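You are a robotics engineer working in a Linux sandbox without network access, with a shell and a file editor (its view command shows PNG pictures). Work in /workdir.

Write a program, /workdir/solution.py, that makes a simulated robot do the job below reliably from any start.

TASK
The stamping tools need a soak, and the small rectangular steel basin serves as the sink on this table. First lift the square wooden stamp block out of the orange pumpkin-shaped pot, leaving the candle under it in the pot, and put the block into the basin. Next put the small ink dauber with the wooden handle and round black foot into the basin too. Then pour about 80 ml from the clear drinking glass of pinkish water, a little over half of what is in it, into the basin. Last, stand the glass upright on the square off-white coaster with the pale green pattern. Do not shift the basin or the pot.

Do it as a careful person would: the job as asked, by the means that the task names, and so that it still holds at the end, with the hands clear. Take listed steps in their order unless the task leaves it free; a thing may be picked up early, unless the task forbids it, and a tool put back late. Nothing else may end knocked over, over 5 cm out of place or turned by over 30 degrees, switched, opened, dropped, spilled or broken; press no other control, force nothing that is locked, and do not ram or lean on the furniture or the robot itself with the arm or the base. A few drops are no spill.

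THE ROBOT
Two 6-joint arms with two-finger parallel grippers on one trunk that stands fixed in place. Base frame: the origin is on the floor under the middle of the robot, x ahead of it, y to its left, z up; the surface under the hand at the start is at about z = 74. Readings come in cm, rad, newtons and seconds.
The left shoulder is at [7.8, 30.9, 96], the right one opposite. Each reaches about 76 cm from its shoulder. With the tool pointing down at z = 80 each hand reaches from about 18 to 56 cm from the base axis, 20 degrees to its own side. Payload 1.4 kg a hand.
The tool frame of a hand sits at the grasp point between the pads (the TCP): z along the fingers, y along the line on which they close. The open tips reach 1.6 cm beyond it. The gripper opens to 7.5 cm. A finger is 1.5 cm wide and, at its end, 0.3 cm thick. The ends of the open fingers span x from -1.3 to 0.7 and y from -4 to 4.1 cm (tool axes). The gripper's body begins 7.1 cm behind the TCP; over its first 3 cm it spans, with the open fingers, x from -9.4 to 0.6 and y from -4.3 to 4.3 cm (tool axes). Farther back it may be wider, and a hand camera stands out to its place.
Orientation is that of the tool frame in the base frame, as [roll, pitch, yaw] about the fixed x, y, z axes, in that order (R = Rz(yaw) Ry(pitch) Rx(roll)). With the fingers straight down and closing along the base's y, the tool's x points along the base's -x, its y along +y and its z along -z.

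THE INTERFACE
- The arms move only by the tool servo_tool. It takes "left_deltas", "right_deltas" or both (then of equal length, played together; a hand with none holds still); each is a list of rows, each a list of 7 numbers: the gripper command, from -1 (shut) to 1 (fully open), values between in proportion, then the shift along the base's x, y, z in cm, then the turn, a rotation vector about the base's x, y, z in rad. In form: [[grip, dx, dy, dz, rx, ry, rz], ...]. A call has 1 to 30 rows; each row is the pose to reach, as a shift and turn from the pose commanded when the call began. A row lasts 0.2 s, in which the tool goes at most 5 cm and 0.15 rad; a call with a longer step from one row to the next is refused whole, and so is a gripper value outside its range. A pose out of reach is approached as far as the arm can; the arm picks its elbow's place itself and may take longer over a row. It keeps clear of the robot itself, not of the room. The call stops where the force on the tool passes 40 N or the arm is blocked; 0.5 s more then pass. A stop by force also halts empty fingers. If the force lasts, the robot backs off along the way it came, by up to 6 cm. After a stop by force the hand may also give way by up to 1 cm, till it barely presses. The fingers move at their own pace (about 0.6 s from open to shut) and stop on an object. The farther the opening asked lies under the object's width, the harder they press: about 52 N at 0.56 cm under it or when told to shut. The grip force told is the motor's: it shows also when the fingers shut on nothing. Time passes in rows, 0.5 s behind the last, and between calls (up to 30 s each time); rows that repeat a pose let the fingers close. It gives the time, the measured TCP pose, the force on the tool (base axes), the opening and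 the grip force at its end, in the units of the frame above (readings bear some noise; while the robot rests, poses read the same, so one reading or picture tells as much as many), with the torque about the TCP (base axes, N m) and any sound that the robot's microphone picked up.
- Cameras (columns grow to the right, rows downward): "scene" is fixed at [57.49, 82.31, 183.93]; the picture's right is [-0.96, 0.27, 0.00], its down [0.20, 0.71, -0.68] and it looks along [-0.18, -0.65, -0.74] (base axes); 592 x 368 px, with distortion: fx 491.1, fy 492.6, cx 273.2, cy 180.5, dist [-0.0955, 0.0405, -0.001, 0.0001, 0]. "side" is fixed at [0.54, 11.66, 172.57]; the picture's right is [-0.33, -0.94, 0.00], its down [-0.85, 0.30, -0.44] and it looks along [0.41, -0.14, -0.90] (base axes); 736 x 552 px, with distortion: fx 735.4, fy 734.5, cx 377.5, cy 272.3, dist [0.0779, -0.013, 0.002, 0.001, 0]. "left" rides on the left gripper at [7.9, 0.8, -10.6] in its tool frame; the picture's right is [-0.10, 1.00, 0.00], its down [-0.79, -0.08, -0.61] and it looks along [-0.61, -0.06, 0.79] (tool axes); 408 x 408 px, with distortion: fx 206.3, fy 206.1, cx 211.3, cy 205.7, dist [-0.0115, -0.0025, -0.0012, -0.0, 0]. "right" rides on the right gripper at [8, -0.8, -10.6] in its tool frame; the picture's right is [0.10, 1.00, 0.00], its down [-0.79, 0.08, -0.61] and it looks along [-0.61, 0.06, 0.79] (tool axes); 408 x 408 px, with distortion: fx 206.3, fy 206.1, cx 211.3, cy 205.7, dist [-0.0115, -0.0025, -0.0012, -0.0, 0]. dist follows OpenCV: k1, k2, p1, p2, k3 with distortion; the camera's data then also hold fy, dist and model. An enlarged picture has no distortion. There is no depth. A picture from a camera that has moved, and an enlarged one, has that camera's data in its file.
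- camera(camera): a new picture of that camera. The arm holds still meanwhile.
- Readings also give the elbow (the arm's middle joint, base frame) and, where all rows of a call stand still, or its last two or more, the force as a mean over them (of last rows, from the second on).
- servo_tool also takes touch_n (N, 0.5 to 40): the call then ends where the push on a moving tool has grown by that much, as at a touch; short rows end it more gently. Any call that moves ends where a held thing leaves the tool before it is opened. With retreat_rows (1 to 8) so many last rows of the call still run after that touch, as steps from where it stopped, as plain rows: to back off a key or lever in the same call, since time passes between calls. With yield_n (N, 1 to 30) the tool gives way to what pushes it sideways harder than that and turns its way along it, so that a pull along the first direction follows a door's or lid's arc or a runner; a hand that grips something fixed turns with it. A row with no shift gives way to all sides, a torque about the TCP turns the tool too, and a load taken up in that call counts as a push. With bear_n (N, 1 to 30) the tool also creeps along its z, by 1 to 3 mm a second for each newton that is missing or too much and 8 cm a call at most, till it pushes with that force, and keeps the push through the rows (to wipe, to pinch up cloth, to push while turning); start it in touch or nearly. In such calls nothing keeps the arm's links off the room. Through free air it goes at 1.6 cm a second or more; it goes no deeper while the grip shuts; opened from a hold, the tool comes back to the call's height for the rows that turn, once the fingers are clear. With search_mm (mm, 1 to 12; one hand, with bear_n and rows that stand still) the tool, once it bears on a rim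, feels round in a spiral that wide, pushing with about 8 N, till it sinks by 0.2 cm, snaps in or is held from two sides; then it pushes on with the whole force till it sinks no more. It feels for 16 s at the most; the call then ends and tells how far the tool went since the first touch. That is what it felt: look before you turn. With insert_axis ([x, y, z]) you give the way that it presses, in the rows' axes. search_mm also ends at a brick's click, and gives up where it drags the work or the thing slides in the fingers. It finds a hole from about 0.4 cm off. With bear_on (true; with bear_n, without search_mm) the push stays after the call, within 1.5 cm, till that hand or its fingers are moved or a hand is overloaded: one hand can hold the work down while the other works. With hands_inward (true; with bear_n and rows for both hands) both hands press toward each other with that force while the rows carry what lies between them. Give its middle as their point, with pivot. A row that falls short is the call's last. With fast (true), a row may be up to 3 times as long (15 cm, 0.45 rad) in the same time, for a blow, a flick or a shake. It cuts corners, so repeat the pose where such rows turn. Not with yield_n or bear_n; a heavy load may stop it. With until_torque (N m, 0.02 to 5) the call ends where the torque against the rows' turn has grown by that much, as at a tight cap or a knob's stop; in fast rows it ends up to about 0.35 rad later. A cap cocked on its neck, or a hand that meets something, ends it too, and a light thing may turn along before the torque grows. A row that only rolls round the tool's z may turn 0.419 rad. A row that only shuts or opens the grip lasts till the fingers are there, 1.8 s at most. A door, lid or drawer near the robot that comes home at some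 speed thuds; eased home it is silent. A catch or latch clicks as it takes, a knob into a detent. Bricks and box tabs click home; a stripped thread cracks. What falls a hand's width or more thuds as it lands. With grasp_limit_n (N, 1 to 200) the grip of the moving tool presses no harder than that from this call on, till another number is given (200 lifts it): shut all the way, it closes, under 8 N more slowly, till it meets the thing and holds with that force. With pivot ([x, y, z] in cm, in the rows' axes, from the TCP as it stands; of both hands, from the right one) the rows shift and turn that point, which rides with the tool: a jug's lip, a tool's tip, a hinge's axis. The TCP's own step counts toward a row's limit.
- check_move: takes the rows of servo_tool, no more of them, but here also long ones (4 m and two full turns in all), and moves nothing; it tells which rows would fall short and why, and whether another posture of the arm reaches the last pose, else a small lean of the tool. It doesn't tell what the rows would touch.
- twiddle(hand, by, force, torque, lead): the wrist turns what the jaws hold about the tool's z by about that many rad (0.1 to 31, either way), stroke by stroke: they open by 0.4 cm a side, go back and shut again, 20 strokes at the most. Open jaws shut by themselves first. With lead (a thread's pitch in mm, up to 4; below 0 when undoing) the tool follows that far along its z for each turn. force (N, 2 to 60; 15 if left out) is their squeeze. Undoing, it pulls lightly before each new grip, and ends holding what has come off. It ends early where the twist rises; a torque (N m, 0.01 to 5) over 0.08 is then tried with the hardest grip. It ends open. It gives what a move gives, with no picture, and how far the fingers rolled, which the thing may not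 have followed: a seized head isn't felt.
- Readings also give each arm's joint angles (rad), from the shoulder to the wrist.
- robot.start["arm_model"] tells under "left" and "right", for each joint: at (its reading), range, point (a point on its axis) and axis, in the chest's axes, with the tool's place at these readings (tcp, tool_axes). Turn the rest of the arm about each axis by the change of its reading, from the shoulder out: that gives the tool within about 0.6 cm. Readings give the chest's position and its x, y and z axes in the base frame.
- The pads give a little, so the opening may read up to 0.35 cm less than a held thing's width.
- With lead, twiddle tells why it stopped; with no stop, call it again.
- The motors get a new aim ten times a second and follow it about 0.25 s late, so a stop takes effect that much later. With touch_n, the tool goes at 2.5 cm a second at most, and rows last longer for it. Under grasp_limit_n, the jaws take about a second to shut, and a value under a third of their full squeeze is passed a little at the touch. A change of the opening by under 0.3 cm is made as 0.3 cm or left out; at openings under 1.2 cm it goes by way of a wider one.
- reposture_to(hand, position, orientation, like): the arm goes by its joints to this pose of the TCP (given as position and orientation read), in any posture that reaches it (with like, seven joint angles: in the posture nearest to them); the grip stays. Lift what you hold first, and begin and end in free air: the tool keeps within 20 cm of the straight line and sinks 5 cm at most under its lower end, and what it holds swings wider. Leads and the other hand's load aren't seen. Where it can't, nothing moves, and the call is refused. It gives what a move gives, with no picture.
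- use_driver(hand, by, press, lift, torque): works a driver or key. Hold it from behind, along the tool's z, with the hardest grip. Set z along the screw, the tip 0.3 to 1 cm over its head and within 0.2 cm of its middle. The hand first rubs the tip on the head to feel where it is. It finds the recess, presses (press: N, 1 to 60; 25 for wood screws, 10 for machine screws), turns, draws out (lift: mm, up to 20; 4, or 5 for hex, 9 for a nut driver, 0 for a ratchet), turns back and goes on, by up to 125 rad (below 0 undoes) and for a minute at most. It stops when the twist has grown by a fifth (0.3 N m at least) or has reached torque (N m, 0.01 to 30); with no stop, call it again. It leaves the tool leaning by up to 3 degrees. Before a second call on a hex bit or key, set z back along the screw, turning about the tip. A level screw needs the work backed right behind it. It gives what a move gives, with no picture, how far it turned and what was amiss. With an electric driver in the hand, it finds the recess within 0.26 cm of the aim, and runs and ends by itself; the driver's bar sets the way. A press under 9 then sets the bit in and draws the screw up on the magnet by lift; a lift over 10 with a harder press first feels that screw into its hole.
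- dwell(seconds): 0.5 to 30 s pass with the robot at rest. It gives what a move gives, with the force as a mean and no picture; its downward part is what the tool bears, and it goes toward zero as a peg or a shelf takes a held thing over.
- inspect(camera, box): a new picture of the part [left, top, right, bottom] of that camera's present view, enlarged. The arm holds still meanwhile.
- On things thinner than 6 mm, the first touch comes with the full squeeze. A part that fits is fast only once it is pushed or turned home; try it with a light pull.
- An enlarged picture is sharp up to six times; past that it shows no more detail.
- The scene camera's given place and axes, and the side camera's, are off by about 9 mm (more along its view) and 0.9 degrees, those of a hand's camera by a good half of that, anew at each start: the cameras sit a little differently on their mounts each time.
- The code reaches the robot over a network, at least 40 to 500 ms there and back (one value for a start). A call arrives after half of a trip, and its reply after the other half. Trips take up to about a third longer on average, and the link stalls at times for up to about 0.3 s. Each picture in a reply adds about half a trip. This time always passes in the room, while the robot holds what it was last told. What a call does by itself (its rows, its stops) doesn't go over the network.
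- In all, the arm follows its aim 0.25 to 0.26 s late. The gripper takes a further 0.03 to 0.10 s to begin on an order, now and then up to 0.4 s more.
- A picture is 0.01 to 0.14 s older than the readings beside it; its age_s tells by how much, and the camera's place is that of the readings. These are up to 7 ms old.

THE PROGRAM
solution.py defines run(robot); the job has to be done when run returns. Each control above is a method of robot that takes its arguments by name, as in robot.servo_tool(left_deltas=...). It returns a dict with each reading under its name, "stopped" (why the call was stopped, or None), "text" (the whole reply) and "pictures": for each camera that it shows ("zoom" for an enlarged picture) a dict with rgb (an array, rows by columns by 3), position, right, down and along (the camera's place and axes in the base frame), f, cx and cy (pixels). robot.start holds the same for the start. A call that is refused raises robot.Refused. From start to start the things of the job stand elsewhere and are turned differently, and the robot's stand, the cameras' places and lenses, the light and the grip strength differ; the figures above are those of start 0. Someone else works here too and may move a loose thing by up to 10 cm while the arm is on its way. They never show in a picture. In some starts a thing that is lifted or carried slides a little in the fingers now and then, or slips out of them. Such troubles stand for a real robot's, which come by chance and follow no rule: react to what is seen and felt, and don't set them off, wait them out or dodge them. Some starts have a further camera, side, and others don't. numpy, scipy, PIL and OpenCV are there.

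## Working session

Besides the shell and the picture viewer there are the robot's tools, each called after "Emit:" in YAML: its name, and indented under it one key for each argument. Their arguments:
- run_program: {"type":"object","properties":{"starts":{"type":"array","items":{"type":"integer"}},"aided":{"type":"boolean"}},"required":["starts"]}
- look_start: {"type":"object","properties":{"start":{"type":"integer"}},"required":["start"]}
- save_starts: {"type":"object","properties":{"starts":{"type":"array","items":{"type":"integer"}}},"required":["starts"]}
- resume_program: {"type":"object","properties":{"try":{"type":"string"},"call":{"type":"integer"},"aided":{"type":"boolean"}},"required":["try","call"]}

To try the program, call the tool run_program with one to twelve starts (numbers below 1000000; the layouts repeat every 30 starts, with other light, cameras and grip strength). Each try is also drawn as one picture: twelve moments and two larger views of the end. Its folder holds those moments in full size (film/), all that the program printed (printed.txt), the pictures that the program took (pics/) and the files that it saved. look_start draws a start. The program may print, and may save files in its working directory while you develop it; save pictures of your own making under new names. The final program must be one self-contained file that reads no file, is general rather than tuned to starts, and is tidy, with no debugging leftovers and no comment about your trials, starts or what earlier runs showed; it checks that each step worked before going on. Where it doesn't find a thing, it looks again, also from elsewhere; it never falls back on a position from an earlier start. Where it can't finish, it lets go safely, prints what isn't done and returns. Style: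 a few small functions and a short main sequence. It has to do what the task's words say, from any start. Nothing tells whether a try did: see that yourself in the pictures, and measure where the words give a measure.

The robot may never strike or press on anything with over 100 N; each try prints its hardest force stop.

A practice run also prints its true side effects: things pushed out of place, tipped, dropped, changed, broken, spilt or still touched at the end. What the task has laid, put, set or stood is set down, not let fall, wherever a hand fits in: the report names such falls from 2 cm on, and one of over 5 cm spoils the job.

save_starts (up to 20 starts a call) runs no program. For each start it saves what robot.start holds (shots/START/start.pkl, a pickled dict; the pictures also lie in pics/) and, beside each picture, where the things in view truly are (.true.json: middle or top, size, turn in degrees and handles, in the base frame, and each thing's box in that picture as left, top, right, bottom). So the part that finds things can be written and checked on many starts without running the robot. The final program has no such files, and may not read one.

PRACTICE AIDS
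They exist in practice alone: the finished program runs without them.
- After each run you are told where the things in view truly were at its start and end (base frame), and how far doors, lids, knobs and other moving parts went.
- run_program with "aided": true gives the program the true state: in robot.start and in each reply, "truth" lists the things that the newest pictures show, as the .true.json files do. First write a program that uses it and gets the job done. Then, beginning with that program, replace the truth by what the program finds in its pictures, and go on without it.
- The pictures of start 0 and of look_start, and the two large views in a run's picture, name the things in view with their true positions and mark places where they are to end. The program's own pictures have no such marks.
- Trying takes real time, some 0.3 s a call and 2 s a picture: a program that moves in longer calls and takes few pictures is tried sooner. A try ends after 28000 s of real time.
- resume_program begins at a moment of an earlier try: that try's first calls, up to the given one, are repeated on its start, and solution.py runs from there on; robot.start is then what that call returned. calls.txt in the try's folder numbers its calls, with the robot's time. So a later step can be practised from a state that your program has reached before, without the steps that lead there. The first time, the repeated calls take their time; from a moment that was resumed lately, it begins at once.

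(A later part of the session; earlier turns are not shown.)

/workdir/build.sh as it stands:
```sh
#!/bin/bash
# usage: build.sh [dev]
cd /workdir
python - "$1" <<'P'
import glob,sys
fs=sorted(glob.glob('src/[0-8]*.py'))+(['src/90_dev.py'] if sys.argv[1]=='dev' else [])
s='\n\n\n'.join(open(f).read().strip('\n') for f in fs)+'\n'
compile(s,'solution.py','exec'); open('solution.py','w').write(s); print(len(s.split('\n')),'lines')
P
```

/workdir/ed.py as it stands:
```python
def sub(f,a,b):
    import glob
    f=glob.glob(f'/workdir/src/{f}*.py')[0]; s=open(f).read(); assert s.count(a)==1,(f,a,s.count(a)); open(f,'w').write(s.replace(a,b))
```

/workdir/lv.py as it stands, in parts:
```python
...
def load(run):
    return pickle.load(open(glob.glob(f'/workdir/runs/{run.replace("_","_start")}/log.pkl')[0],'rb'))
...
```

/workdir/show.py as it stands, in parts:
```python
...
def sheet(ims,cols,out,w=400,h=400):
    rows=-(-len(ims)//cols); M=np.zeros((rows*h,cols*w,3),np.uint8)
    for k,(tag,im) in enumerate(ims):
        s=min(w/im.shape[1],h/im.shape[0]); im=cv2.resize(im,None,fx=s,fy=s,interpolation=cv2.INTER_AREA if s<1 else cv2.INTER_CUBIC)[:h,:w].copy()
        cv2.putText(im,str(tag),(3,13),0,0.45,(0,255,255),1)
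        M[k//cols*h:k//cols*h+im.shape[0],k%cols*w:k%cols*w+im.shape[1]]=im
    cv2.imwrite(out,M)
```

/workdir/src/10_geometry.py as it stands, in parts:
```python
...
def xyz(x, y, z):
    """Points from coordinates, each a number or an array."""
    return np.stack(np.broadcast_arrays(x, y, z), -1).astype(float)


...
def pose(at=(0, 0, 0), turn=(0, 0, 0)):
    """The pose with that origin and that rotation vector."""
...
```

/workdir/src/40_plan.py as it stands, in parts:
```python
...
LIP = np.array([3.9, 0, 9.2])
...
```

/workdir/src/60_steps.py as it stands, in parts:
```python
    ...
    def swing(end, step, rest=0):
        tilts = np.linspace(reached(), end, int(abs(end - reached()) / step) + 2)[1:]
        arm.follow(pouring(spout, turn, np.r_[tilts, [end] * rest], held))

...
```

Emit:
run_program:
  starts: [117,118,119,120,121,122,123,124]
  aided: false

```text
start 117: the program ran to its end; ended at 278 s after 182 calls; force stops 0; side effects: none; picture: runs/024_start117/film.png
truly, at the start (base frame, cm): flower rubber stamp middle [47.0, 25.0, 82.7], turned 0.0 degrees; cleaner tank middle [53.1, 0.0, 77.0], turned 170.0 degrees; ink dauber middle [51.9, 9.7, 77.5], turned 81.0 degrees; dye cup middle [55.2, -16.3, 78.6], turned -142.0 degrees; coaster blank middle [39.6, -14.7, 74.3], turned 173.0 degrees; pumpkin bowl middle [47.0, 25.0, 79.8], turned 0.0 degrees; pillar candle middle [47.0, 25.0, 78.0], turned 0.0 degrees
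truly, at the end (base frame, cm): flower rubber stamp middle [48.2, -1.7, 76.9], turned -10.0 degrees; cleaner tank middle [53.1, 0.0, 77.0], turned 170.0 degrees; ink dauber middle [55.4, -1.5, 77.9], turned 51.0 degrees; dye cup middle [39.8, -14.8, 79.2], turned -132.0 degrees; coaster blank middle [39.6, -14.7, 74.3], turned 173.0 degrees; pumpkin bowl middle [47.0, 25.0, 79.8], turned 0.0 degrees; pillar candle middle [47.0, 25.0, 78.0], turned 0.0 degrees
truly, parts that move: left paper tower top drawer slides from 0 (shut) to 270 (open) mm: 0 at the start, 0 to 0 on the way, 0 at the end; left paper tower fifth drawer slides from 0 (shut) to 270 (open) mm: 0 at the start, 0 to 0 on the way, 0 at the end; right paper tower top drawer slides from 0 (shut) to 270 (open) mm: 0 at the start, 0 to 0 on the way, 0 at the end; right paper tower sixth drawer slides from 0 (shut) to 270 (open) mm: 0 at the start, 0 to 0 on the way, 0 at the end; right paper tower fifth drawer slides from 0 (shut) to 270 (open) mm: 0 at the start, 0 to 0 on the way, 0 at the end
water 141 (1.18)
tilt 62.2 -> 63.3
water 82 (1.19)
tilt 67.4 -> 67.8
water 61 (1.17)
Done, with 80 ml poured.
end clock 278 cpu 57 mem 315 widths [3.92, 2.24, 0.56, 0.5]

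start 118: the program ran to its end; ended at 278 s after 182 calls; force stops 0; side effects: none; picture: runs/024_start118/film.png
truly, at the start (base frame, cm): flower rubber stamp middle [42.0, 20.0, 82.7], turned 0.0 degrees; cleaner tank middle [55.3, -2.6, 77.0], turned 79.0 degrees; ink dauber middle [44.6, -10.1, 77.5], turned -104.0 degrees; dye cup middle [61.8, -17.0, 78.6], turned -96.0 degrees; coaster blank middle [40.8, -31.3, 74.3], turned -1.0 degrees; pumpkin bowl middle [42.0, 20.0, 79.8], turned 0.0 degrees; pillar candle middle [42.0, 20.0, 78.0], turned 0.0 degrees; folder wallet middle [63.8, -1.2, 116.7], turned -90.0 degrees; stamp set middle [64.8, -27.4, 119.1], turned -90.0 degrees; right paper tower top drawer middle [45.7, -25.3, 61.2], slid to 0.0 (shut 0.0, open 27.0)
truly, at the end (base frame, cm): flower rubber stamp middle [53.3, -0.7, 76.9], turned -2.0 degrees; cleaner tank middle [55.3, -2.6, 77.0], turned 79.0 degrees; ink dauber middle [52.4, -6.5, 77.9], turned -92.0 degrees; dye cup middle [41.5, -31.1, 79.2], turned -165.0 degrees; coaster blank middle [40.8, -31.3, 74.3], turned -1.0 degrees; pumpkin bowl middle [42.0, 20.0, 79.8], turned 0.0 degrees; pillar candle middle [42.0, 20.0, 78.0], turned 0.0 degrees; stamp set middle [64.8, -40.2, 119.1], turned -90.0 degrees
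truly, parts that move: right paper tower top drawer slides from 0 (shut) to 270 (open) mm: 0 at the start, 0 to 0 on the way, 0 at the end; left paper tower top drawer slides from 0 (shut) to 270 (open) mm: 0 at the start, 0 to 0 on the way, 0 at the end; left paper tower fifth drawer slides from 0 (shut) to 270 (open) mm: 0 at the start, 0 to 0 on the way, 0 at the end; right paper tower sixth drawer slides from 0 (shut) to 270 (open) mm: 0 at the start, 0 to 0 on the way, 0 at the end; right paper tower fifth drawer slides from 0 (shut) to 270 (open) mm: 0 at the start, 0 to 0 on the way, 0 at the end; stamping platform lid turns from 0 (shut) to 125 (open) degrees: -0 at the start, -0 to -0 on the way, -0 at the end
water 140 (0.92)
tilt 62.5 -> 62.9
water 79 (0.94)
tilt 66.9 -> 67.4
water 61 (0.91)
Done, with 78 ml poured.
end clock 278 cpu 54 mem 316 widths [3.91, 2.16, 0.62]

start 119: the program ran to its end; ended at 390 s after 204 calls; force stops 0; side effects: none; picture: runs/024_start119/film.png
truly, at the start (base frame, cm): flower rubber stamp middle [47.0, 25.0, 82.7], turned 0.0 degrees; cleaner tank middle [55.9, 3.5, 77.0], turned -134.0 degrees; ink dauber middle [35.7, -8.7, 77.5], turned -91.0 degrees; dye cup middle [66.3, -14.7, 78.6], turned -4.0 degrees; coaster blank middle [41.4, -19.8, 74.3], turned -142.0 degrees; pumpkin bowl middle [47.0, 25.0, 79.8], turned 0.0 degrees; pillar candle middle [47.0, 25.0, 78.0], turned 0.0 degrees
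truly, at the end (base frame, cm): flower rubber stamp middle [52.4, 1.8, 76.9], turned -90.0 degrees; cleaner tank middle [55.9, 3.5, 77.0], turned -134.0 degrees; ink dauber middle [56.0, -0.1, 76.7], turned -22.0 degrees; dye cup middle [41.9, -19.5, 79.2], turned -32.0 degrees; coaster blank middle [41.4, -19.8, 74.3], turned -143.0 degrees; pumpkin bowl middle [47.0, 25.0, 79.8], turned 0.0 degrees; pillar candle middle [47.0, 25.0, 78.0], turned 0.0 degrees
truly, parts that move: right paper tower top drawer slides from 0 (shut) to 270 (open) mm: 0 at the start, 0 to 0 on the way, 0 at the end; left paper tower top drawer slides from 0 (shut) to 270 (open) mm: 0 at the start, 0 to 0 on the way, 0 at the end; left paper tower fifth drawer slides from 0 (shut) to 270 (open) mm: 0 at the start, 0 to 0 on the way, 0 at the end; right paper tower sixth drawer slides from 0 (shut) to 270 (open) mm: 0 at the start, 0 to 0 on the way, 0 at the end; right paper tower fifth drawer slides from 0 (shut) to 270 (open) mm: 0 at the start, 0 to 0 on the way, 0 at the end; stamping platform lid turns from 0 (shut) to 125 (open) degrees: -0 at the start, -0 to -0 on the way, -0 at the end
water 140 (0.80)
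tilt 62.5 -> 63.4
water 76 (0.82)
tilt 66.8 -> 66.7
water 58 (0.75)
Done, with 81 ml poured.
end clock 390 cpu 58 mem 322 widths [3.91, 2.21, 0.85, 0.61, 0.54, 0.48]

start 120: the program ran to its end; ended at 269 s after 181 calls; force stops 0; side effects: none; picture: runs/024_start120/film.png
truly, at the start (base frame, cm): flower rubber stamp middle [42.0, 20.0, 82.7], turned 0.0 degrees; cleaner tank middle [47.1, -6.5, 77.0], turned -110.0 degrees; ink dauber middle [35.7, -0.9, 77.5], turned 146.0 degrees; dye cup middle [52.4, -21.5, 78.6], turned -3.0 degrees; coaster blank middle [33.8, -23.4, 74.3], turned 143.0 degrees; pumpkin bowl middle [42.0, 20.0, 79.8], turned 0.0 degrees; pillar candle middle [42.0, 20.0, 78.0], turned 0.0 degrees; stamp set middle [64.8, -27.4, 119.1], turned -90.0 degrees; folder wallet middle [63.8, -1.2, 116.7], turned -90.0 degrees; right paper tower top drawer middle [45.7, -25.3, 61.2], slid to 0.0 (shut 0.0, open 27.0)
truly, at the end (base frame, cm): flower rubber stamp middle [46.1, -3.7, 76.9], turned -21.0 degrees; cleaner tank middle [47.1, -6.5, 77.0], turned -110.0 degrees; ink dauber middle [47.3, -10.2, 77.9], turned 164.0 degrees; dye cup middle [33.9, -23.2, 79.2], turned -58.0 degrees; coaster blank middle [33.8, -23.4, 74.3], turned 143.0 degrees; pumpkin bowl middle [42.0, 20.0, 79.8], turned 0.0 degrees; pillar candle middle [42.0, 20.0, 78.0], turned 0.0 degrees; stamp set middle [64.8, -40.2, 119.1], turned -90.0 degrees
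truly, parts that move: right paper tower top drawer slides from 0 (shut) to 270 (open) mm: 0 at the start, 0 to 0 on the way, 0 at the end; left paper tower top drawer slides from 0 (shut) to 270 (open) mm: 0 at the start, 0 to 0 on the way, 0 at the end; left paper tower fifth drawer slides from 0 (shut) to 270 (open) mm: 0 at the start, 0 to 0 on the way, 0 at the end; right paper tower sixth drawer slides from 0 (shut) to 270 (open) mm: 0 at the start, 0 to 0 on the way, 0 at the end; right paper tower fifth drawer slides from 0 (shut) to 270 (open) mm: 0 at the start, 0 to 0 on the way, 0 at the end; stamping platform lid turns from 0 (shut) to 125 (open) degrees: -0 at the start, -0 to -0 on the way, -0 at the end
water 141 (0.89)
tilt 62.2 -> 62.6
water 76 (1.06)
tilt 65.8 -> 65.4
water 63 (1.06)
Done, with 78 ml poured.
end clock 268 cpu 58 mem 315 widths [3.92, 2.2, 0.6]

start 121: the program ran to its end; ended at 344 s after 179 calls; force stops 0; side effects: none; picture: runs/024_start121/film.png
truly, at the start (base frame, cm): flower rubber stamp middle [42.0, 20.0, 82.7], turned 0.0 degrees; cleaner tank middle [50.0, 0.0, 77.0], turned 0.0 degrees; ink dauber middle [49.0, -8.6, 77.5], turned -46.0 degrees; dye cup middle [50.6, -25.8, 78.6], turned -131.0 degrees; coaster blank middle [38.7, -23.2, 74.3], turned -86.0 degrees; pumpkin bowl middle [42.0, 20.0, 79.8], turned 0.0 degrees; pillar candle middle [42.0, 20.0, 78.0], turned 0.0 degrees; stamp set middle [64.8, -27.4, 119.1], turned -90.0 degrees; stamp set middle [64.8, -40.2, 119.1], turned -90.0 degrees; folder wallet middle [63.8, -1.2, 116.7], turned -90.0 degrees; right paper tower top drawer middle [45.7, -25.3, 61.2], slid to 0.0 (shut 0.0, open 27.0)
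truly, at the end (base frame, cm): flower rubber stamp middle [49.2, -2.6, 76.9], turned 1.0 degrees; cleaner tank middle [50.0, 0.0, 77.0], turned 0.0 degrees; ink dauber middle [52.9, -1.0, 77.9], turned -96.0 degrees; dye cup middle [39.0, -23.3, 79.2], turned -117.0 degrees; coaster blank middle [38.7, -23.2, 74.3], turned -86.0 degrees; pumpkin bowl middle [42.0, 20.0, 79.8], turned 0.0 degrees; pillar candle middle [42.0, 20.0, 78.0], turned 0.0 degrees; stamp set middle [64.8, -40.2, 119.1], turned -90.0 degrees; stamp set middle [64.8, -27.4, 119.1], turned -90.0 degrees
truly, parts that move: right paper tower top drawer slides from 0 (shut) to 270 (open) mm: 0 at the start, 0 to 0 on the way, 0 at the end; left paper tower top drawer slides from 0 (shut) to 270 (open) mm: 0 at the start, 0 to 0 on the way, 0 at the end; left paper tower fifth drawer slides from 0 (shut) to 270 (open) mm: 0 at the start, 0 to 0 on the way, 0 at the end; right paper tower sixth drawer slides from 0 (shut) to 270 (open) mm: 0 at the start, 0 to 0 on the way, 0 at the end; right paper tower fifth drawer slides from 0 (shut) to 270 (open) mm: 0 at the start, 0 to 0 on the way, 0 at the end; stamping platform lid turns from 0 (shut) to 125 (open) degrees: -0 at the start, -0 to -0 on the way, -0 at the end
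water 133 (0.94)
tilt 64.0 -> 64.5
water 66 (1.11)
tilt 67.4 -> 67.4
water 55 (1.14)
Done, with 78 ml poured.
end clock 344 cpu 60 mem 313 widths [3.92, 2.14, 0.53]

start 122: the program ran to its end; ended at 316 s after 183 calls; force stops 0; side effects: none; picture: runs/024_start122/film.png
truly, at the start (base frame, cm): flower rubber stamp middle [47.0, 25.0, 82.7], turned 0.0 degrees; cleaner tank middle [59.5, 1.0, 77.0], turned -98.0 degrees; ink dauber middle [41.3, -4.4, 77.5], turned 53.0 degrees; dye cup middle [67.5, -23.8, 78.6], turned 46.0 degrees; coaster blank middle [49.1, -19.7, 74.3], turned -7.0 degrees; pumpkin bowl middle [47.0, 25.0, 79.8], turned 0.0 degrees; pillar candle middle [47.0, 25.0, 78.0], turned 0.0 degrees
truly, at the end (base frame, cm): flower rubber stamp middle [57.4, 3.1, 76.9], turned 74.0 degrees; cleaner tank middle [59.5, 1.0, 77.0], turned -98.0 degrees; ink dauber middle [58.4, -2.5, 77.9], turned 30.0 degrees; dye cup middle [49.3, -19.8, 79.2], turned 57.0 degrees; coaster blank middle [49.1, -19.7, 74.3], turned -7.0 degrees; pumpkin bowl middle [47.0, 25.0, 79.8], turned 0.0 degrees; pillar candle middle [47.0, 25.0, 78.0], turned 0.0 degrees
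truly, parts that move: left paper tower top drawer slides from 0 (shut) to 270 (open) mm: 0 at the start, 0 to 0 on the way, 0 at the end; left paper tower fifth drawer slides from 0 (shut) to 270 (open) mm: 0 at the start, 0 to 0 on the way, 0 at the end; right paper tower top drawer slides from 0 (shut) to 270 (open) mm: 0 at the start, 0 to 0 on the way, 0 at the end; right paper tower sixth drawer slides from 0 (shut) to 270 (open) mm: 0 at the start, 0 to 0 on the way, 0 at the end; right paper tower fifth drawer slides from 0 (shut) to 270 (open) mm: 0 at the start, 0 to 0 on the way, 0 at the end; stamping platform lid turns from 0 (shut) to 125 (open) degrees: -0 at the start, -0 to -0 on the way, -0 at the end
water 140 (0.93)
tilt 62.5 -> 63.0
water 80 (0.88)
tilt 67.2 -> 67.6
water 58 (0.92)
Done, with 81 ml poured.
end clock 316 cpu 54 mem 314 widths [3.93, 2.21, 0.75, 0.7]

start 123: the program ran to its end; ended at 293 s after 197 calls; force stops 0; side effects: none; picture: runs/024_start123/film.png
truly, at the start (base frame, cm): flower rubber stamp middle [42.0, 15.0, 82.7], turned 0.0 degrees; cleaner tank middle [47.6, -7.7, 77.0], turned -110.0 degrees; ink dauber middle [32.5, -14.4, 77.5], turned 1.0 degrees; dye cup middle [56.3, -28.5, 78.6], turned -158.0 degrees; coaster blank middle [32.2, -28.3, 74.3], turned -89.0 degrees; pumpkin bowl middle [42.0, 15.0, 79.8], turned 0.0 degrees; pillar candle middle [42.0, 15.0, 78.0], turned 0.0 degrees; stamp set middle [64.8, -32.4, 119.1], turned -90.0 degrees; stamp set middle [64.8, -45.2, 119.1], turned -90.0 degrees; folder wallet middle [63.8, -6.2, 116.7], turned -90.0 degrees; right paper tower top drawer middle [45.7, -30.3, 61.2], slid to 0.0 (shut 0.0, open 27.0)
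truly, at the end (base frame, cm): flower rubber stamp middle [48.3, -5.5, 76.9], turned -28.0 degrees; cleaner tank middle [47.6, -7.7, 77.0], turned -110.0 degrees; ink dauber middle [47.5, -11.7, 77.9], turned 28.0 degrees; dye cup middle [32.0, -28.2, 79.2], turned 120.0 degrees; coaster blank middle [32.2, -28.3, 74.3], turned -89.0 degrees; pumpkin bowl middle [42.0, 15.0, 79.8], turned 0.0 degrees; pillar candle middle [42.0, 15.0, 78.0], turned 0.0 degrees; stamp set middle [64.8, -45.2, 119.1], turned -90.0 degrees; stamp set middle [64.8, -32.4, 119.1], turned -90.0 degrees
truly, parts that move: right paper tower top drawer slides from 0 (shut) to 270 (open) mm: 0 at the start, 0 to 0 on the way, 0 at the end; left paper tower top drawer slides from 0 (shut) to 270 (open) mm: 0 at the start, 0 to 0 on the way, 0 at the end; left paper tower fifth drawer slides from 0 (shut) to 270 (open) mm: 0 at the start, 0 to 0 on the way, 0 at the end; right paper tower sixth drawer slides from 0 (shut) to 270 (open) mm: 0 at the start, 0 to 0 on the way, 0 at the end; right paper tower fifth drawer slides from 0 (shut) to 270 (open) mm: 0 at the start, 0 to 0 on the way, 0 at the end
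water 138 (1.09)
tilt 62.9 -> 63.7
water 67 (1.11)
tilt 65.9 -> 65.9
water 64 (1.18)
tilt 67.0 -> 67.3
water 58 (1.25)
Done, with 80 ml poured.
end clock 293 cpu 58 mem 315 widths [3.91, 2.24, 0.61]

start 124: the program ran to its end; ended at 348 s after 189 calls; force stops 0; side effects: none; picture: runs/024_start124/film.png
truly, at the start (base frame, cm): flower rubber stamp middle [42.0, 20.0, 82.7], turned 0.0 degrees; cleaner tank middle [55.8, 1.3, 77.0], turned -108.0 degrees; ink dauber middle [39.0, -3.4, 77.5], turned -79.0 degrees; dye cup middle [61.0, -19.4, 78.6], turned -28.0 degrees; coaster blank middle [39.8, -27.2, 74.3], turned -135.0 degrees; pumpkin bowl middle [42.0, 20.0, 79.8], turned 0.0 degrees; pillar candle middle [42.0, 20.0, 78.0], turned 0.0 degrees; folder wallet middle [63.8, -1.2, 116.7], turned -90.0 degrees; stamp set middle [64.8, -27.4, 119.1], turned -90.0 degrees; right paper tower top drawer middle [45.7, -25.3, 61.2], slid to 0.0 (shut 0.0, open 27.0)
truly, at the end (base frame, cm): flower rubber stamp middle [56.6, -1.1, 76.9], turned -17.0 degrees; cleaner tank middle [55.8, 1.3, 77.0], turned -108.0 degrees; ink dauber middle [53.2, 1.2, 76.7], turned -9.0 degrees; dye cup middle [40.6, -26.9, 79.2], turned -94.0 degrees; coaster blank middle [39.8, -27.2, 74.3], turned -135.0 degrees; pumpkin bowl middle [42.0, 20.0, 79.8], turned 0.0 degrees; pillar candle middle [42.0, 20.0, 78.0], turned 0.0 degrees; stamp set middle [64.8, -40.2, 119.1], turned -90.0 degrees
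truly, parts that move: right paper tower top drawer slides from 0 (shut) to 270 (open) mm: 0 at the start, 0 to 0 on the way, 0 at the end; left paper tower top drawer slides from 0 (shut) to 270 (open) mm: 0 at the start, 0 to 0 on the way, 0 at the end; left paper tower fifth drawer slides from 0 (shut) to 270 (open) mm: 0 at the start, 0 to 0 on the way, 0 at the end; right paper tower sixth drawer slides from 0 (shut) to 270 (open) mm: 0 at the start, 0 to 0 on the way, 0 at the end; stamping platform lid turns from 0 (shut) to 125 (open) degrees: -0 at the start, -0 to -0 on the way, -0 at the end
water 141 (0.91)
tilt 62.2 -> 62.7
water 74 (0.91)
tilt 65.6 -> 65.7
water 58 (1.16)
Done, with 83 ml poured.
end clock 348 cpu 60 mem 314 widths [3.92, 2.21, 0.62]
```

```bash
cd /workdir && for s in 119 124; do echo "--- $s"; awk '/== close_on dauber/{p=1} /== pour/{exit} p' runs/024_start$s/log.txt | grep -v -e take | sed 's/fix\[.*//' | cut -c1-150 | awk '/== set_down/{p=1} /close_on/{c=1} c&&n++<8{print;next} p' | head -36; done; cat lv.py
```

```text
--- 119
== close_on dauber cpu 27
  76 t146 l  2 ( 36.1  -8.8  84.8 h -50 p 36) -> ( 36.1  -8.8  84.7 h -50 p 36) d[-0.03  0.03 -0.13] w4.79 F[0. 1. 1.] 
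  77 t148 l  4 ( 36.0  -8.7  81.6 h -50 p 35) -> ( 35.9  -8.7  81.5 h -50 p 35) d[-0.04  0.04 -0.13] w4.79 F[-2.  4.  1.] 
  78 t149 l  2 ( 36.0  -8.7  79.8 h -50 p 35) -> ( 36.1  -8.9  80.1 h -50 p 35) d[ 0.09 -0.19  0.26] w4.79 F[-0.  0.  3.] 
  79 t151 l  2 ( 36.1  -8.9  80.1 h -50 p 35) -> ( 36.1  -8.9  80.0 h -50 p 35) d[ 0.01  0.04 -0.08] w2.21 F[0. 1. 2.] 
  80 t152 l  2 ( 36.1  -8.9  81.8 h -50 p 35) -> ( 35.6  -8.3  80.1 h -50 p 33) d[-0.44  0.54 -1.68] w2.21 F[ 2. -1. -4.] 
  81 t153 l  2 ( 36.1  -8.9  81.9 h -50 p 35) -> ( 36.1  -8.8  81.9 h -50 p 35) d[0.05 0.02 0.03] w2.21 F[ 0. -0. -3.] 
  82 t155 l  2 ( 36.1  -8.9  83.7 h -50 p 35) -> ( 36.1  -8.9  83.7 h -50 p 35) d[ 0.03 -0.03  0.01] w2.21 F[ 1.  0. -4.] 
== set_down  cpu 31
  91 t176 l  6 ( 57.9   6.4  83.3 h  -6 p 35) -> ( 58.3   6.2  83.9 h  -6 p 36) d[ 0.45 -0.2   0.55] w2.21 F[ 1. -2.  1.] 
  92 t178 l  3 ( 57.9   6.4  81.6 h  -6 p 35) -> ( 57.8   6.3  81.5 h  -6 p 35) d[-0.06 -0.02 -0.08] w2.21 F[-4.  1.  1.] 
  93 t179 l  1 ( 57.9   6.4  80.9 h  -6 p 35) -> ( 58.0   6.4  81.1 h  -6 p 36) d[0.13 0.02 0.2 ] w2.21 F[ 3. -1.  2.] 
  94 t180 l  1 ( 57.9   6.4  80.5 h  -6 p 35) -> ( 57.9   6.4  80.5 h  -6 p 36) d[ 0.05 -0.01 -0.01] w2.21 F[ 1. -1.  1.] 
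  95 t181 l  1 ( 57.9   6.4  80.0 h  -6 p 35) -> ( 57.9   6.4  80.2 h  -6 p 35) d[-0.04  0.03  0.12] w2.21 F[-5.  2.  3.] 
  96 t182 l  1 ( 57.9   6.4  79.7 h  -6 p 35) -> ( 57.9   6.4  80.1 h  -6 p 35) d[-0.02  0.03  0.47] w2.21 F[-9.  3.  4.] 
  97 t184 l  2 ( 57.9   6.4  80.1 h  -6 p 35) -> ( 58.1   6.3  80.2 h  -6 p 36) d[ 0.2  -0.12  0.03] w3.20 F[-3.  2.  4.] 
  98 t186 l  7 ( 58.1   6.3  88.2 h  -6 p 36) -> ( 57.4   6.7  85.3 h  -6 p 34) d[-0.64  0.38 -2.86] w3.20 F[-1.  0. -2.] 
  99 t188 l  3 ( 58.1   6.3  88.2 h  -6 p 36) -> ( 58.2   6.3  88.4 h  -6 p 36) d[0.16 0.01 0.24] w3.20 F[-1. -1. -2.] 
  100 t191 l 10 ( 54.9   3.6  90.4 h  -6 p 36) -> ( 55.0   3.5  91.9 h  -6 p 38) d[ 0.04 -0.16  1.48] w7.45 F[-11.   6.  -3.] 
  101 t194 l  7 ( 49.0   4.1  93.9 h  -6 p 27) -> ( 49.1   4.2  93.8 h  -6 p 27) d[ 0.04  0.11 -0.09] w7.45 F[-10.   6.  -4.] 
     103 l   dauber  0.51 ( 58.6   6.4  74.1 y 180 t  1) 
     103 l   basin   0.58 ( 56.5   3.1  73.9 y  45 t  2) 
     103 l   basin   0.35 ( 56.5   3.1  73.9 y  45 t  2) 
     104 l Z basin   0.69 ( 56.6   3.1  73.9 y-135 t  2) 
     103 l   block   0.41 ( 56.4   1.8  74.0 y 175 t  3) 
     103 l   block   0.40 ( 56.6   1.7  73.9 y 178 t  2) 
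     105 l Z block   0.57 ( 56.2   1.9  74.4 y -40 t  3) 
     wood 0.100
--- 124
== close_on dauber cpu 25
  62 t112 l  2 ( 38.4  -2.9  84.8 h -50 p 36) -> ( 38.3  -2.8  84.8 h -50 p 36) d[-0.01  0.02 -0.06] w4.80 F[-0.  2.  2.] 
  63 t114 l  4 ( 38.2  -2.8  81.6 h -50 p 35) -> ( 38.2  -2.9  81.7 h -50 p 35) d[-0.01 -0.1   0.14] w4.80 F[-2.  3.  2.] 
  64 t116 l  3 ( 38.2  -2.8  79.8 h -50 p 35) -> ( 38.2  -2.8  79.8 h -50 p 35) d[ 0.   -0.05 -0.03] w4.80 F[-1. -0.  2.] 
  65 t117 l  2 ( 38.2  -2.8  79.8 h -50 p 35) -> ( 38.2  -2.8  79.6 h -50 p 35) d[-0.02  0.   -0.16] w2.21 F[-1.  1.  2.] 
  66 t119 l  2 ( 38.2  -2.8  81.4 h -50 p 35) -> ( 37.7  -2.3  80.1 h -50 p 33) d[-0.49  0.54 -1.35] w2.21 F[-1.  1. -3.] 
  67 t120 l  2 ( 38.2  -2.8  81.9 h -50 p 35) -> ( 38.2  -2.9  81.9 h -50 p 35) d[ 0.05 -0.03  0.07] w2.21 F[-1. -0. -3.] 
  68 t121 l  2 ( 38.2  -2.8  83.7 h -50 p 35) -> ( 38.3  -2.9  83.7 h -50 p 35) d[ 0.08 -0.09 -0.01] w2.21 F[ 3. -3. -3.] 
== set_down  cpu 29
  78 t142 l  5 ( 54.9   5.5  82.9 h  -9 p 35) -> ( 55.2   5.3  83.4 h  -8 p 35) d[ 0.25 -0.2   0.47] w2.21 F[-5.  2.  1.] 
  79 t144 l  3 ( 54.9   5.5  81.2 h  -9 p 35) -> ( 55.0   5.6  81.3 h  -9 p 35) d[0.05 0.03 0.07] w2.21 F[ 1. -1.  2.] 
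  80 t145 l  1 ( 54.9   5.5  80.7 h  -9 p 35) -> ( 54.9   5.6  80.5 h  -9 p 35) d[ 0.02  0.08 -0.17] w2.21 F[-4.  2.  2.] 
  81 t146 l  1 ( 54.9   5.5  79.9 h  -9 p 35) -> ( 54.8   5.5  79.9 h  -9 p 35) d[-0.14 -0.04  0.01] w2.21 F[-6.  3.  2.] 
  82 t147 l  1 ( 54.9   5.5  79.4 h  -9 p 35) -> ( 55.1   5.5  79.9 h  -9 p 35) d[ 0.14 -0.02  0.5 ] w2.20 F[-4.  2.  1.] 
  83 t149 l  2 ( 55.1   5.5  79.9 h  -9 p 35) -> ( 55.0   5.5  79.4 h  -8 p 35) d[-0.01  0.02 -0.5 ] w3.22 F[0. 0. 2.] 
  84 t151 l  7 ( 55.0   5.5  87.4 h  -8 p 35) -> ( 54.7   5.8  85.5 h  -8 p 33) d[-0.39  0.27 -1.92] w3.22 F[-1. -0. -3.] 
  85 t152 l  2 ( 55.0   5.5  87.4 h  -8 p 35) -> ( 55.1   5.6  87.6 h  -8 p 35) d[0.04 0.04 0.12] w3.22 F[-6.  4. -3.] 
  86 t155 l 10 ( 51.7   3.0  89.6 h  -8 p 35) -> ( 51.8   2.7  91.2 h  -8 p 37) d[ 0.12 -0.34  1.66] w7.50 F[-9.  5. -2.] 
  87 t156 l  1 ( 51.7   3.0  89.6 h  -8 p 35) -> ( 51.8   3.0  89.8 h  -9 p 35) d[ 0.11 -0.04  0.24] w7.50 F[ 2. -2.  1.] 
  88 t159 l  4 ( 48.8   3.4  91.8 h  -9 p 35) -> ( 48.8   3.6  90.6 h  -8 p 34) d[-0.03  0.17 -1.17] w7.50 F[-1.  2. -2.] 
     90 l   dauber  0.42 ( 55.9   5.3  74.3 y 180 t  0) 
     90 l   basin   0.74 ( 55.2   1.6  73.8 y  73 t  1) 
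     90 l   basin   0.70 ( 55.2   1.6  73.8 y  73 t  1) 
     91 l Z basin   0.76 ( 55.4   1.6  73.8 y  73 t  0) 
     90 l   block   0.50 ( 55.8   0.1  74.7 y -10 t  2) 
     90 l   block   0.49 ( 55.8   0.1  74.7 y -10 t  2) 
     92 l Z block   0.72 ( 55.7   0.2  74.9 y -10 t  3) 
     wood 0.079
# usage: lv.py out run:n,n,n run:n ... : sheet of logged pictures with the fits drawn
from dev import *
def load(run):
    return pickle.load(open(glob.glob(f'/workdir/runs/{run.replace("_","_start")}/log.pkl')[0],'rb'))
def view_from(e,mask=True):
    v=View(e['picture']); v.camera=e['camera']; v.white=e['white']
    if mask and e['width'] is not None:
        tool=v.camera@inverse(e['mount']); v.hide_hand(tool,e['width'])
        if e['load']: v.hide(HULLS[e['load'][0]],tool@e['load'][1])
    return v
if __name__=='__main__':
  ims=[]
  for a in sys.argv[2:]:
    r,ns=a.split(':'); ns=ns.split(',')
    for e in load(r):
        if ns==['all'] or str(e['n']) in ns:
            v=view_from(e); im=v.rgb[...,::-1].copy()
            for name,f,s,cam in e['found']:
                v.camera=cam
                if s>0.15: draw(v,OUTLINES[name],f,im,(0,0,255) if s>SIGHTING[name][0] else (255,0,0))
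            if e['load']:
                v.camera=e['camera']; draw(v,OUTLINES[e['load'][0]],v.camera@inverse(e['mount'])@e['load'][1],im,(0,255,0))
            ims.append((f"{r}:{e['n']} {e['eye'][0]} {e['step']}",im))
  c=min(len(ims),3 if len(ims)<10 else 4); sheet(ims,c,sys.argv[1],*([408,408] if c<4 else [340,340]))
```

```bash
cd /workdir && for s in 119 124; do echo "--- $s"; awk '/== close_on glass/{p=1} p' runs/024_start$s/log.txt | awk '/== approach basin/{p=1} /== onto/{exit} p' | grep -v -e take | sed 's/fix\[.*//' | cut -c1-130 | head -30; done
```

```text
--- 119
== approach basin cpu 45
  133 t261 r 36 ( 52.3  -2.6  93.5 h  17 p 39) -> ( 52.7  -2.1  96.0 h  21 p 40) d[0.33 0.54 2.47] w0.61 F[-8. -6. -7.] 
  134 t263 r  2 ( 52.3  -2.6  93.5 h  17 p 39) -> ( 52.3  -2.7  92.8 h  17 p 38) d[-0.08 -0.05 -0.74] w0.61 F[-2.  0. -3.] 
     136 held glass ( 51.2  -6.7  85.1 y  62 t 13) 
     136 r   dauber  0.46 ( 59.5   6.5  74.3 y-147 t  1) 
     136 r   basin   0.53 ( 56.9   2.9  74.0 y  45 t  2) 
     136 r   basin   0.40 ( 57.0   3.0  74.0 y  45 t  2) 
     137 r Z basin   0.57 ( 57.1   3.0  74.0 y  45 t  2) 
     136 r   block   0.28 ( 56.7   2.5  74.1 y -42 t  0) 
     136 r   block   0.28 ( 56.8   2.6  74.0 y -41 t  0) 
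     138 r Z block   0.56 ( 56.3   2.4  74.5 y -40 t  2) 
  139 t274 r 19 ( 55.4   7.8  90.9 h  17 p 50) -> ( 55.2   7.1  90.6 h  18 p 49) d[-0.25 -0.66 -0.29] w0.54 F[-9. -9. -5.] 
     141 held glass ( 55.7   3.6  82.6 y  62 t  1) 
     141 r   basin   0.16 ( 55.2   4.5  73.8 y-151 t  1) 
== water_held  cpu 50
     144 held glass ( 55.7   3.7  82.7 y  62 t  1) 
     145 fit 0.80 moved 2.46 12.8 rim [-0.43 -3.7  -0.39] pitch 37.4 roll -3.6 ( 58.0   4.2  82.4 y  63 t 12) 
water 140 (0.80)
== tip  cpu 51
   !! 146 | right hand out of reach, approached as far as the arm can: row 3 (row 3: the arm is stretched; short by 0.4 cm and 0.0
  146 t284 r  3 ( 54.8   7.8  91.3 h  19 p 38) -> ( 54.9   7.6  90.2 h  18 p 41) d[ 0.1  -0.17 -1.05] w0.54 F[ 3.  2. -3.] 
   !! 147 | right hand out of reach, approached as far as the arm can: row 1 (row 1: the arm is stretched; short by 0.8 cm and 0.0
  147 t285 r  4 ( 54.8   7.8  92.6 h  19 p 44) -> ( 54.8   8.1  90.6 h  19 p 41) d[ 0.09  0.26 -1.96] w0.54 F[ 2.  1. -5.] 
  148 t287 r  7 ( 54.7   7.4  93.5 h  21 p 54) -> ( 54.7   6.9  93.1 h  18 p 53) d[ 0.   -0.49 -0.4 ] w0.54 F[ 3.  3. -4.] 
  149 t290 r  6 ( 54.4   6.5  93.8 h  26 p 68) -> ( 54.5   6.5  92.7 h  23 p 66) d[ 0.05  0.03 -1.07] w0.54 F[ 6.  4. -5.] 
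  150 t293 r 14 ( 54.1   5.1  93.1 h  35 p 82) -> ( 54.6   5.6  94.6 h  35 p 83) d[0.56 0.47 1.54] w0.54 F[ 1.  1. -1.] 
  151 t295 r  4 ( 54.0   4.8  92.9 h  37 p 84) -> ( 54.1   5.0  93.3 h  37 p 84) d[0.07 0.1  0.36] w0.54 F[ 1.  1. -0.] 
  152 t298 r  9 ( 54.0   4.8  92.9 h  37 p 84) -> ( 54.0   4.8  93.0 h  38 p 85) d[0.04 0.01 0.16] w0.54 F[ 1.  1. -1.] 
  153 t302 r 15 ( 54.7   7.6  93.2 h  20 p 50) -> ( 54.1   6.9  94.0 h  23 p 51) d[-0.61 -0.73  0.89] w0.54 F[-1. -1. -4.] 
   !! 154 | right hand out of reach, approached as far as the arm can: row 8 (row 8: the arm is stretched; short by 0.5 cm and 0.0
--- 124
== approach basin cpu 48
  122 t229 r 38 ( 48.0  -4.9  99.8 h  17 p 34) -> ( 48.7  -4.4 101.5 h  18 p 34) d[0.63 0.53 1.68] w0.61 F[-8. -6. -8.] 
  123 t231 r  2 ( 48.0  -4.9  99.8 h  17 p 34) -> ( 48.1  -4.9  98.7 h  17 p 33) d[ 0.03 -0.03 -1.04] w0.61 F[ 8.  6. -0.] 
     125 held glass ( 49.0  -8.5  91.6 y 108 t  2) 
     125 r   dauber  0.64 ( 56.9   5.7  74.1 y-144 t  0) 
     125 r   basin   0.58 ( 55.3   1.3  74.3 y-108 t  2) 
     125 r   basin   0.41 ( 59.0   3.4  73.6 y 162 t  1) 
     126 r Z basin   0.72 ( 55.7   1.5  74.1 y-108 t  1) 
     125 r   block   0.44 ( 56.1   0.4  74.2 y-153 t  2) 
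     125 r   block   0.44 ( 56.0   0.3  74.3 y-153 t  2) 
     127 r Z block   0.56 ( 56.0   0.4  74.3 y -10 t  2) 
  128 t243 r 23 ( 51.7   4.7  90.1 h  52 p 34) -> ( 50.9   3.9  90.5 h  50 p 34) d[-0.76 -0.8   0.46] w0.61 F[-8. -4. -5.] 
  129 t244 r  1 ( 51.7   4.7  90.1 h  52 p 34) -> ( 52.0   4.5  90.0 h  51 p 35) d[ 0.28 -0.2  -0.04] w0.61 F[-9. -7. -6.] 
     131 held glass ( 54.7   2.4  82.8 y 143 t  1) 
     131 r   basin   0.32 ( 56.0   2.9  73.6 y-107 t  2) 
== water_held  cpu 52
     134 held glass ( 54.7   2.4  82.9 y 143 t  1) 
     135 fit 0.79 moved 0.04 0.5 rim [-1.05 -3.51 -1.62] pitch 34.4 roll -0.8 ( 54.6   2.4  82.8 y 143 t  0) 
water 141 (0.91)
== tip  cpu 53
  136 t252 r  1 ( 51.7   4.7  90.1 h  51 p 34) -> ( 51.8   4.8  90.1 h  52 p 35) d[ 0.03  0.09 -0.05] w0.60 F[-4. -3. -5.] 
  137 t254 r  4 ( 51.7   5.0  91.3 h  52 p 44) -> ( 51.6   5.0  89.7 h  51 p 41) d[-0.1  -0.   -1.53] w0.60 F[ 9.  5. -4.] 
  138 t256 r  5 ( 51.7   4.9  92.1 h  54 p 56) -> ( 52.0   5.0  91.5 h  52 p 55) d[ 0.23  0.1  -0.61] w0.60 F[ 7.  4. -4.] 
  139 t258 r  6 ( 51.8   4.4  92.4 h  60 p 72) -> ( 52.2   4.6  92.7 h  58 p 72) d[0.39 0.27 0.28] w0.60 F[ 2.  1. -1.] 
  140 t261 r 12 ( 51.8   3.3  91.9 h  68 p 86) -> ( 52.2   3.8  93.4 h  68 p 88) d[0.36 0.47 1.46] w0.60 F[-1.  1. -0.] 
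  141 t263 r  4 ( 51.8   3.1  91.8 h  70 p 89) -> ( 52.0   3.1  92.1 h  70 p 89) d[0.11 0.02 0.32] w0.59 F[ 0.  0. -1.] 
  142 t265 r  9 ( 51.8   3.1  91.8 h  70 p 89) -> ( 51.8   3.1  91.9 h  70 p 89) d[-0.06 -0.03  0.12] w0.59 F[-1.  0. -0.] 
  143 t269 r 15 ( 51.7   5.0  91.8 h  53 p 51) -> ( 50.9   4.2  91.8 h  55 p 50) d[-0.81 -0.82 -0.03] w0.59 F[-9. -5. -5.] 
  144 t272 r  7 ( 51.7   4.7  90.1 h  51 p 34) -> ( 51.8   4.9  90.6 h  53 p 35) d[0.07 0.18 0.5 ] w0.59 F[-9. -6. -6.] 
  145 t272 r  1 ( 51.7   4.7  90.1 h  51 p 34) -> ( 51.9   4.8  90.3 h  52 p 35) d[0.18 0.07 0.18] w0.59 F[ 7.  4. -1.] 
```

```bash
cd /workdir && python - <<'E'
from lv import *
ims=[]
for r in ('024_119','024_124'):
    L=[e for e in load(r) if e['step'] and e['step'].startswith(('water_held','approach coaster')) and e['picture']['f']<210][:4]
    for e in L: ims.append((f"{r}:{e['n']} {e['step']}",np.ascontiguousarray(e['picture']['rgb'][:300,50:350,::-1])))
sheet(ims,4,'v/a.png',320,320)
E
```

```text
(no output)
```

View /workdir/v/a.png

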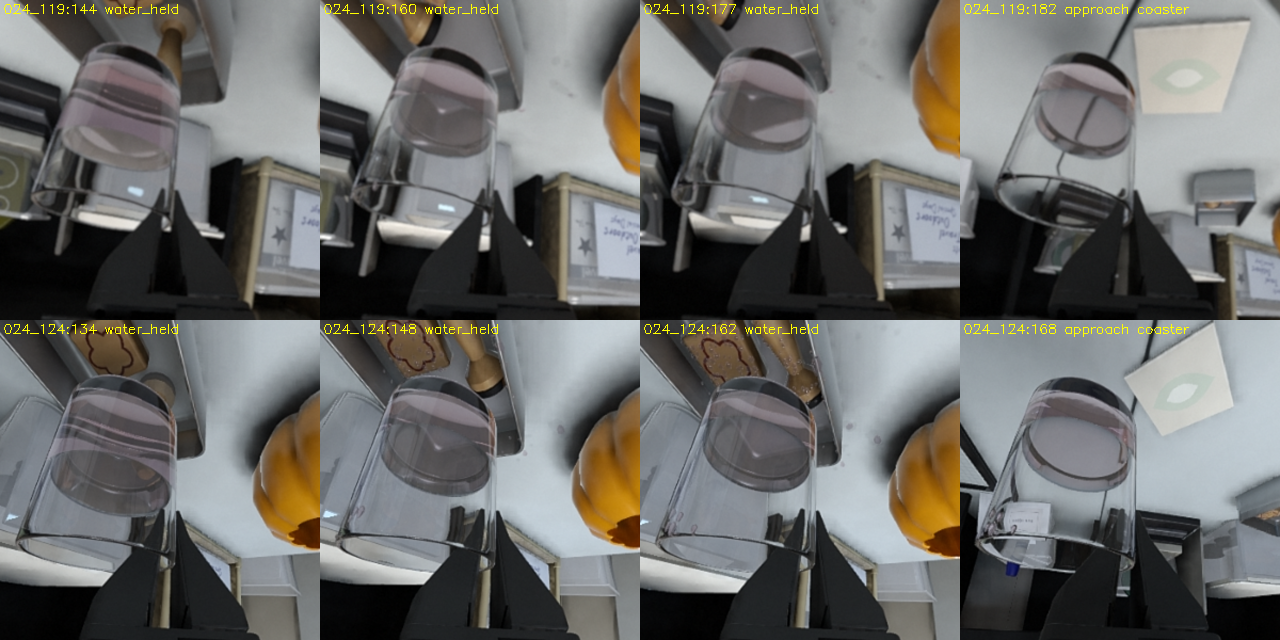

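```bash
cd /workdir && python - <<'E'
from ed import sub
sub('40','''    """The tool pose that tips the glass along the spout's x, its lip above the spout and its foot level with it."""
    lift = pose(xyz(0, 0, LIP[2] * np.cos(np.radians(tilt))), xyz(0, np.radians(tilt), 0))
''','''    """The tool pose that tips the glass along the spout's x, its lip above the spout and its foot level with it.

    The glass starts out higher, for the arm sags as it begins to swing.
    """
    height = LIP[2] * np.cos(np.radians(tilt)) + np.maximum(2.2 - tilt / 20, 0)
    lift = pose(xyz(0, 0, height), xyz(0, np.radians(tilt), 0))
''')
E
./build.sh dev; cat c1.py | head -40; timeout 560 python c1.py 2>&1 | cut -c1-200 | tail -32
```

```text
1545 lines
from dev import *
from types import SimpleNamespace as NS
from multiprocessing import Pool
def hp(t):
    a=np.cross(t[:3,1],UP); return 'h%4.0f p%3.0f'%(np.degrees(np.arctan2(a[1],a[0])),np.degrees(np.arccos(-t[2,2])))
def one(s):
    T=start_truth(s); W=World(); W.edge=T['pumpkin bowl']['centre'][0]-13.7
    for n in list(NAMES)[::-1]: W.put(n,true_pose(T,n),0.1)
    arms=[NS(name=h,world=W) for h in HANDS[::-1]]; o=f'{s:2d}'; t0=time.time()
    for n in ('block','dauber'):
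        arm,held=choose_grip(arms,n); c1,t1=plan_pick(arm,n,held); c2,t2=plan_into_basin(arm,n,held)
        W.put(n,t2@held,0.1); l=spot(inverse(W.at['basin'])@W.at[n])
        o+=f' |{n[0]} {arm.name[0]} {c1:4.1f} {hp(t1)} {c2:4.1f} {hp(t2)[:5]} {l[0]:4.1f} {l[1]:2.0f}'
    arm,held=choose_grip(arms,'glass'); c1,t1=plan_pick(arm,'glass',held); c2,t2,sp=plan_pour(arm,held); turn=yaw_of(t2@held)-yaw_of(sp); c3,t3=plan_onto_coaster(arm,held)
    o+=f' |g {arm.name[0]} {c1:4.1f} {hp(t1)} {c2:4.1f} d{yaw_of(sp):4.0f} t{turn:4.0f} z{sp[2,3]:.1f} {c3:4.1f} {hp(t3)[:5]} {time.time()-t0:.0f}s'
    return o
if __name__=='__main__':
    for o in Pool(2).imap(one,range(30)): print(o,flush=True)
 0 |b l  0.4 h   0 p 20  1.0 h -20 -1.5 -1 |d r  0.0 h  40 p 20  1.0 h  50  3.6  1 |g r  0.4 h  80 p 20  1.8 d-130 t 129 z83.0  0.0 h  20 12s
 1 |b l  0.3 h   0 p 15  0.9 h   0 -3.0  0 |d r  0.3 h  60 p 35  0.8 h  20  2.7  1 |g r  0.0 h -10 p 30  2.5 d 150 t-144 z83.0  0.0 h  10 12s
 2 |b l  1.5 h   0 p 40  0.7 h -10 -1.5  1 |d r  0.0 h  40 p 35  1.1 h  10  3.6 -1 |g r  0.3 h  10 p 60  1.6 d -68 t  94 z83.0  0.0 h  20 11s
 3 |b l  0.5 h   0 p 25  0.4 h -20 -1.5  0 |d r  0.0 h  30 p 20  1.0 h  50  3.6 -1 |g r  0.4 h  70 p 20  1.7 d -90 t 117 z83.0  0.1 h   0 12s
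 4 |b l  1.5 h   0 p 40  1.0 h -20  1.5  1 |d r  0.0 h  40 p 40  1.3 h  20 -3.6 -1 |g r  0.4 h  80 p 45  3.3 d-108 t 125 z83.0  0.1 h -20 17s
 5 |b l  0.8 h   0 p 30  1.4 h  10 -3.0  0 |d r  0.2 h  60 p 30  1.0 h  20  1.8  1 |g r  0.0 h   0 p 45  3.8 d 160 t-113 z83.0  0.2 h  60 15s
 6 |b r  1.7 h  90 p 40  4.4 h  20 -1.5  0 |d r  0.0 h  30 p 45  1.3 h  10  3.6 -1 |g r  0.0 h  10 p 45  4.1 d -85 t 101 z83.0  0.1 h -10 19s
 7 |b r  1.7 h  90 p 40  0.9 h  10  1.5 -1 |d r  0.0 h  20 p 35  0.9 h  20 -3.6  1 |g r  0.4 h -80 p 40  2.2 d 135 t-123 z83.0  0.1 h  10 14s
 8 |b r  1.7 h  90 p 40  6.8 h  80  0.0  1 |d r  0.0 h  20 p 40  2.1 h  10 -4.5 -2 |g r  0.0 h   0 p 50  2.4 d -97 t 103 z83.0  0.2 h -60 18s
 9 |b l  1.0 h   0 p 35  0.4 h -20  0.0 -1 |d r  0.0 h  30 p 25  1.8 h -20 -4.5  2 |g r  0.4 h  80 p 35  1.4 d -92 t 110 z83.0  0.1 h -10 15s
10 |b l  0.4 h   0 p 20  0.5 h -60  1.5  0 |d r  0.1 h  70 p 25  0.9 h  30 -3.6 -1 |g r  0.4 h -70 p 20  2.3 d 175 t-153 z83.0  0.0 h -10 13s
11 |b l  0.2 h   0 p 10  0.5 h   0  3.0  0 |d l  0.0 h -50 p 30  0.8 h -20 -2.7  1 |g r  2.6 h -50 p 45  3.6 d 168 t-113 z83.0  0.0 h  20 15s
12 |b l  0.2 h   0 p 10  0.5 h   0  0.0 -0 |d l  0.0 h -50 p 20  1.7 h  10  4.5 -2 |g r  0.8 h -60 p 30  2.5 d 175 t-144 z83.0  0.0 h   0 15s
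13 |b l  1.0 h   0 p 35  2.5 h -10  1.5 -1 |d r  0.3 h  80 p 30  0.8 h  10 -3.6  1 |g r  1.0 h  60 p 45  1.7 d -66 t  89 z83.0  0.1 h -10 12s
14 |b l  0.3 h   0 p 15  1.1 h -20 -3.0  0 |d l  0.0 h -50 p 35  1.1 h -20  1.8 -1 |g r  0.0 h  10 p 45  4.5 d 158 t-125 z83.0  0.2 h  50 21s
15 |b l  1.0 h   0 p 35  1.3 h -80 -1.5 -1 |d r  0.0 h  40 p 45  2.1 h  20  2.7  2 |g r  0.0 h   0 p 65 10.7 d 162 t-107 z81.5  0.1 h  20 18s
16 |b l  0.2 h   0 p 10  0.5 h   0  1.5 -0 |d l  0.0 h -40 p 30  0.9 h -10 -3.6  1 |g r  0.4 h -70 p 40  2.9 d 177 t-123 z83.0  0.1 h  20 16s
17 |b l  1.1 h   0 p 35  3.0 h -60  1.5  1 |d r  0.0 h  30 p 40  1.6 h   0 -2.7 -1 |g r  0.0 h   0 p 55  2.5 d 151 t-104 z83.0  0.3 h  40 20s
18 |b l  0.4 h   0 p 20  1.6 h -20  3.0  0 |d l  0.0 h -20 p 35  0.9 h -30 -2.7  1 |g r  0.0 h   0 p 40  3.0 d 158 t-123 z83.0  0.1 h  10 17s
19 |b r  7.7 h  90 p 45  4.9 h   0 -1.5 -1 |d r  0.0 h  40 p 45  1.2 h  20  3.6  1 |g r  0.0 h  20 p 50  3.8 d -92 t 115 z83.0  0.1 h -30 19s
20 |b l  0.5 h   0 p 25  0.9 h  10  1.5  0 |d l  0.0 h -50 p 30  1.2 h -10 -3.6  1 |g r  0.4 h  90 p 40  1.9 d -75 t 111 z83.0  0.1 h  20 15s
21 |b l  1.0 h   0 p 35  2.7 h  10  1.5  0 |d r  0.1 h  70 p 40  1.4 h  10 -3.6  1 |g r  0.1 h  20 p 50  2.3 d -74 t 103 z83.0  0.1 h   0 17s
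22 |b l  1.5 h   0 p 40  7.6 h  10  0.0  0 |d l  0.0 h -40 p 45  2.1 h   0 -4.5 -2 |g r  0.0 h  20 p 50  4.0 d-100 t 115 z83.0  0.1 h -10 22s
23 |b l  0.4 h   0 p 20  0.2 h -70  1.5  0 |d r  0.0 h  30 p 20  0.9 h  30 -3.6 -1 |g r  0.4 h -70 p 20  1.8 d 178 t -81 z83.0  0.0 h  10 12s
24 |b l  1.1 h   0 p 35  1.8 h -20 -1.5 -0 |d r  0.0 h  40 p 45  1.2 h  20  3.6 -1 |g r  0.9 h -50 p 60  3.9 d 153 t-106 z83.0  0.0 h  10 12s
25 |b l  0.5 h   0 p 25  1.1 h   0 -0.0  0 |d l  0.0 h -40 p 25  1.6 h -10 -4.5 -2 |g r  0.7 h  80 p 35  1.8 d-123 t 122 z83.0  0.0 h  40 13s
26 |b l  1.5 h   0 p 40  6.4 h   0  1.5 -1 |d r  0.0 h  40 p 40  1.3 h  20 -3.6  1 |g r  0.0 h -10 p 60  2.7 d 154 t-106 z83.0  0.2 h  50 13s
27 |b l  0.3 h   0 p 20  0.9 h -10  3.0  0 |d l  0.4 h   0 p 30  1.1 h -20 -1.8 -1 |g r  0.0 h   0 p 30  2.0 d 150 t-132 z83.0  0.0 h  20 11s
28 |b l  1.5 h   0 p 40  0.6 h -10 -1.5 -1 |d l  0.0 h -40 p 35  1.4 h -10  3.6  2 |g r  0.5 h  80 p 45  2.1 d-101 t 113 z83.0  0.1 h -20 13s
29 |b l  0.5 h   0 p 25  0.7 h -40  1.5  0 |d l  0.0 h -50 p 35  1.0 h -20 -3.6 -1 |g r  0.6 h  20 p 55  5.0 d-114 t 116 z83.0  0.1 h -10 11s
```

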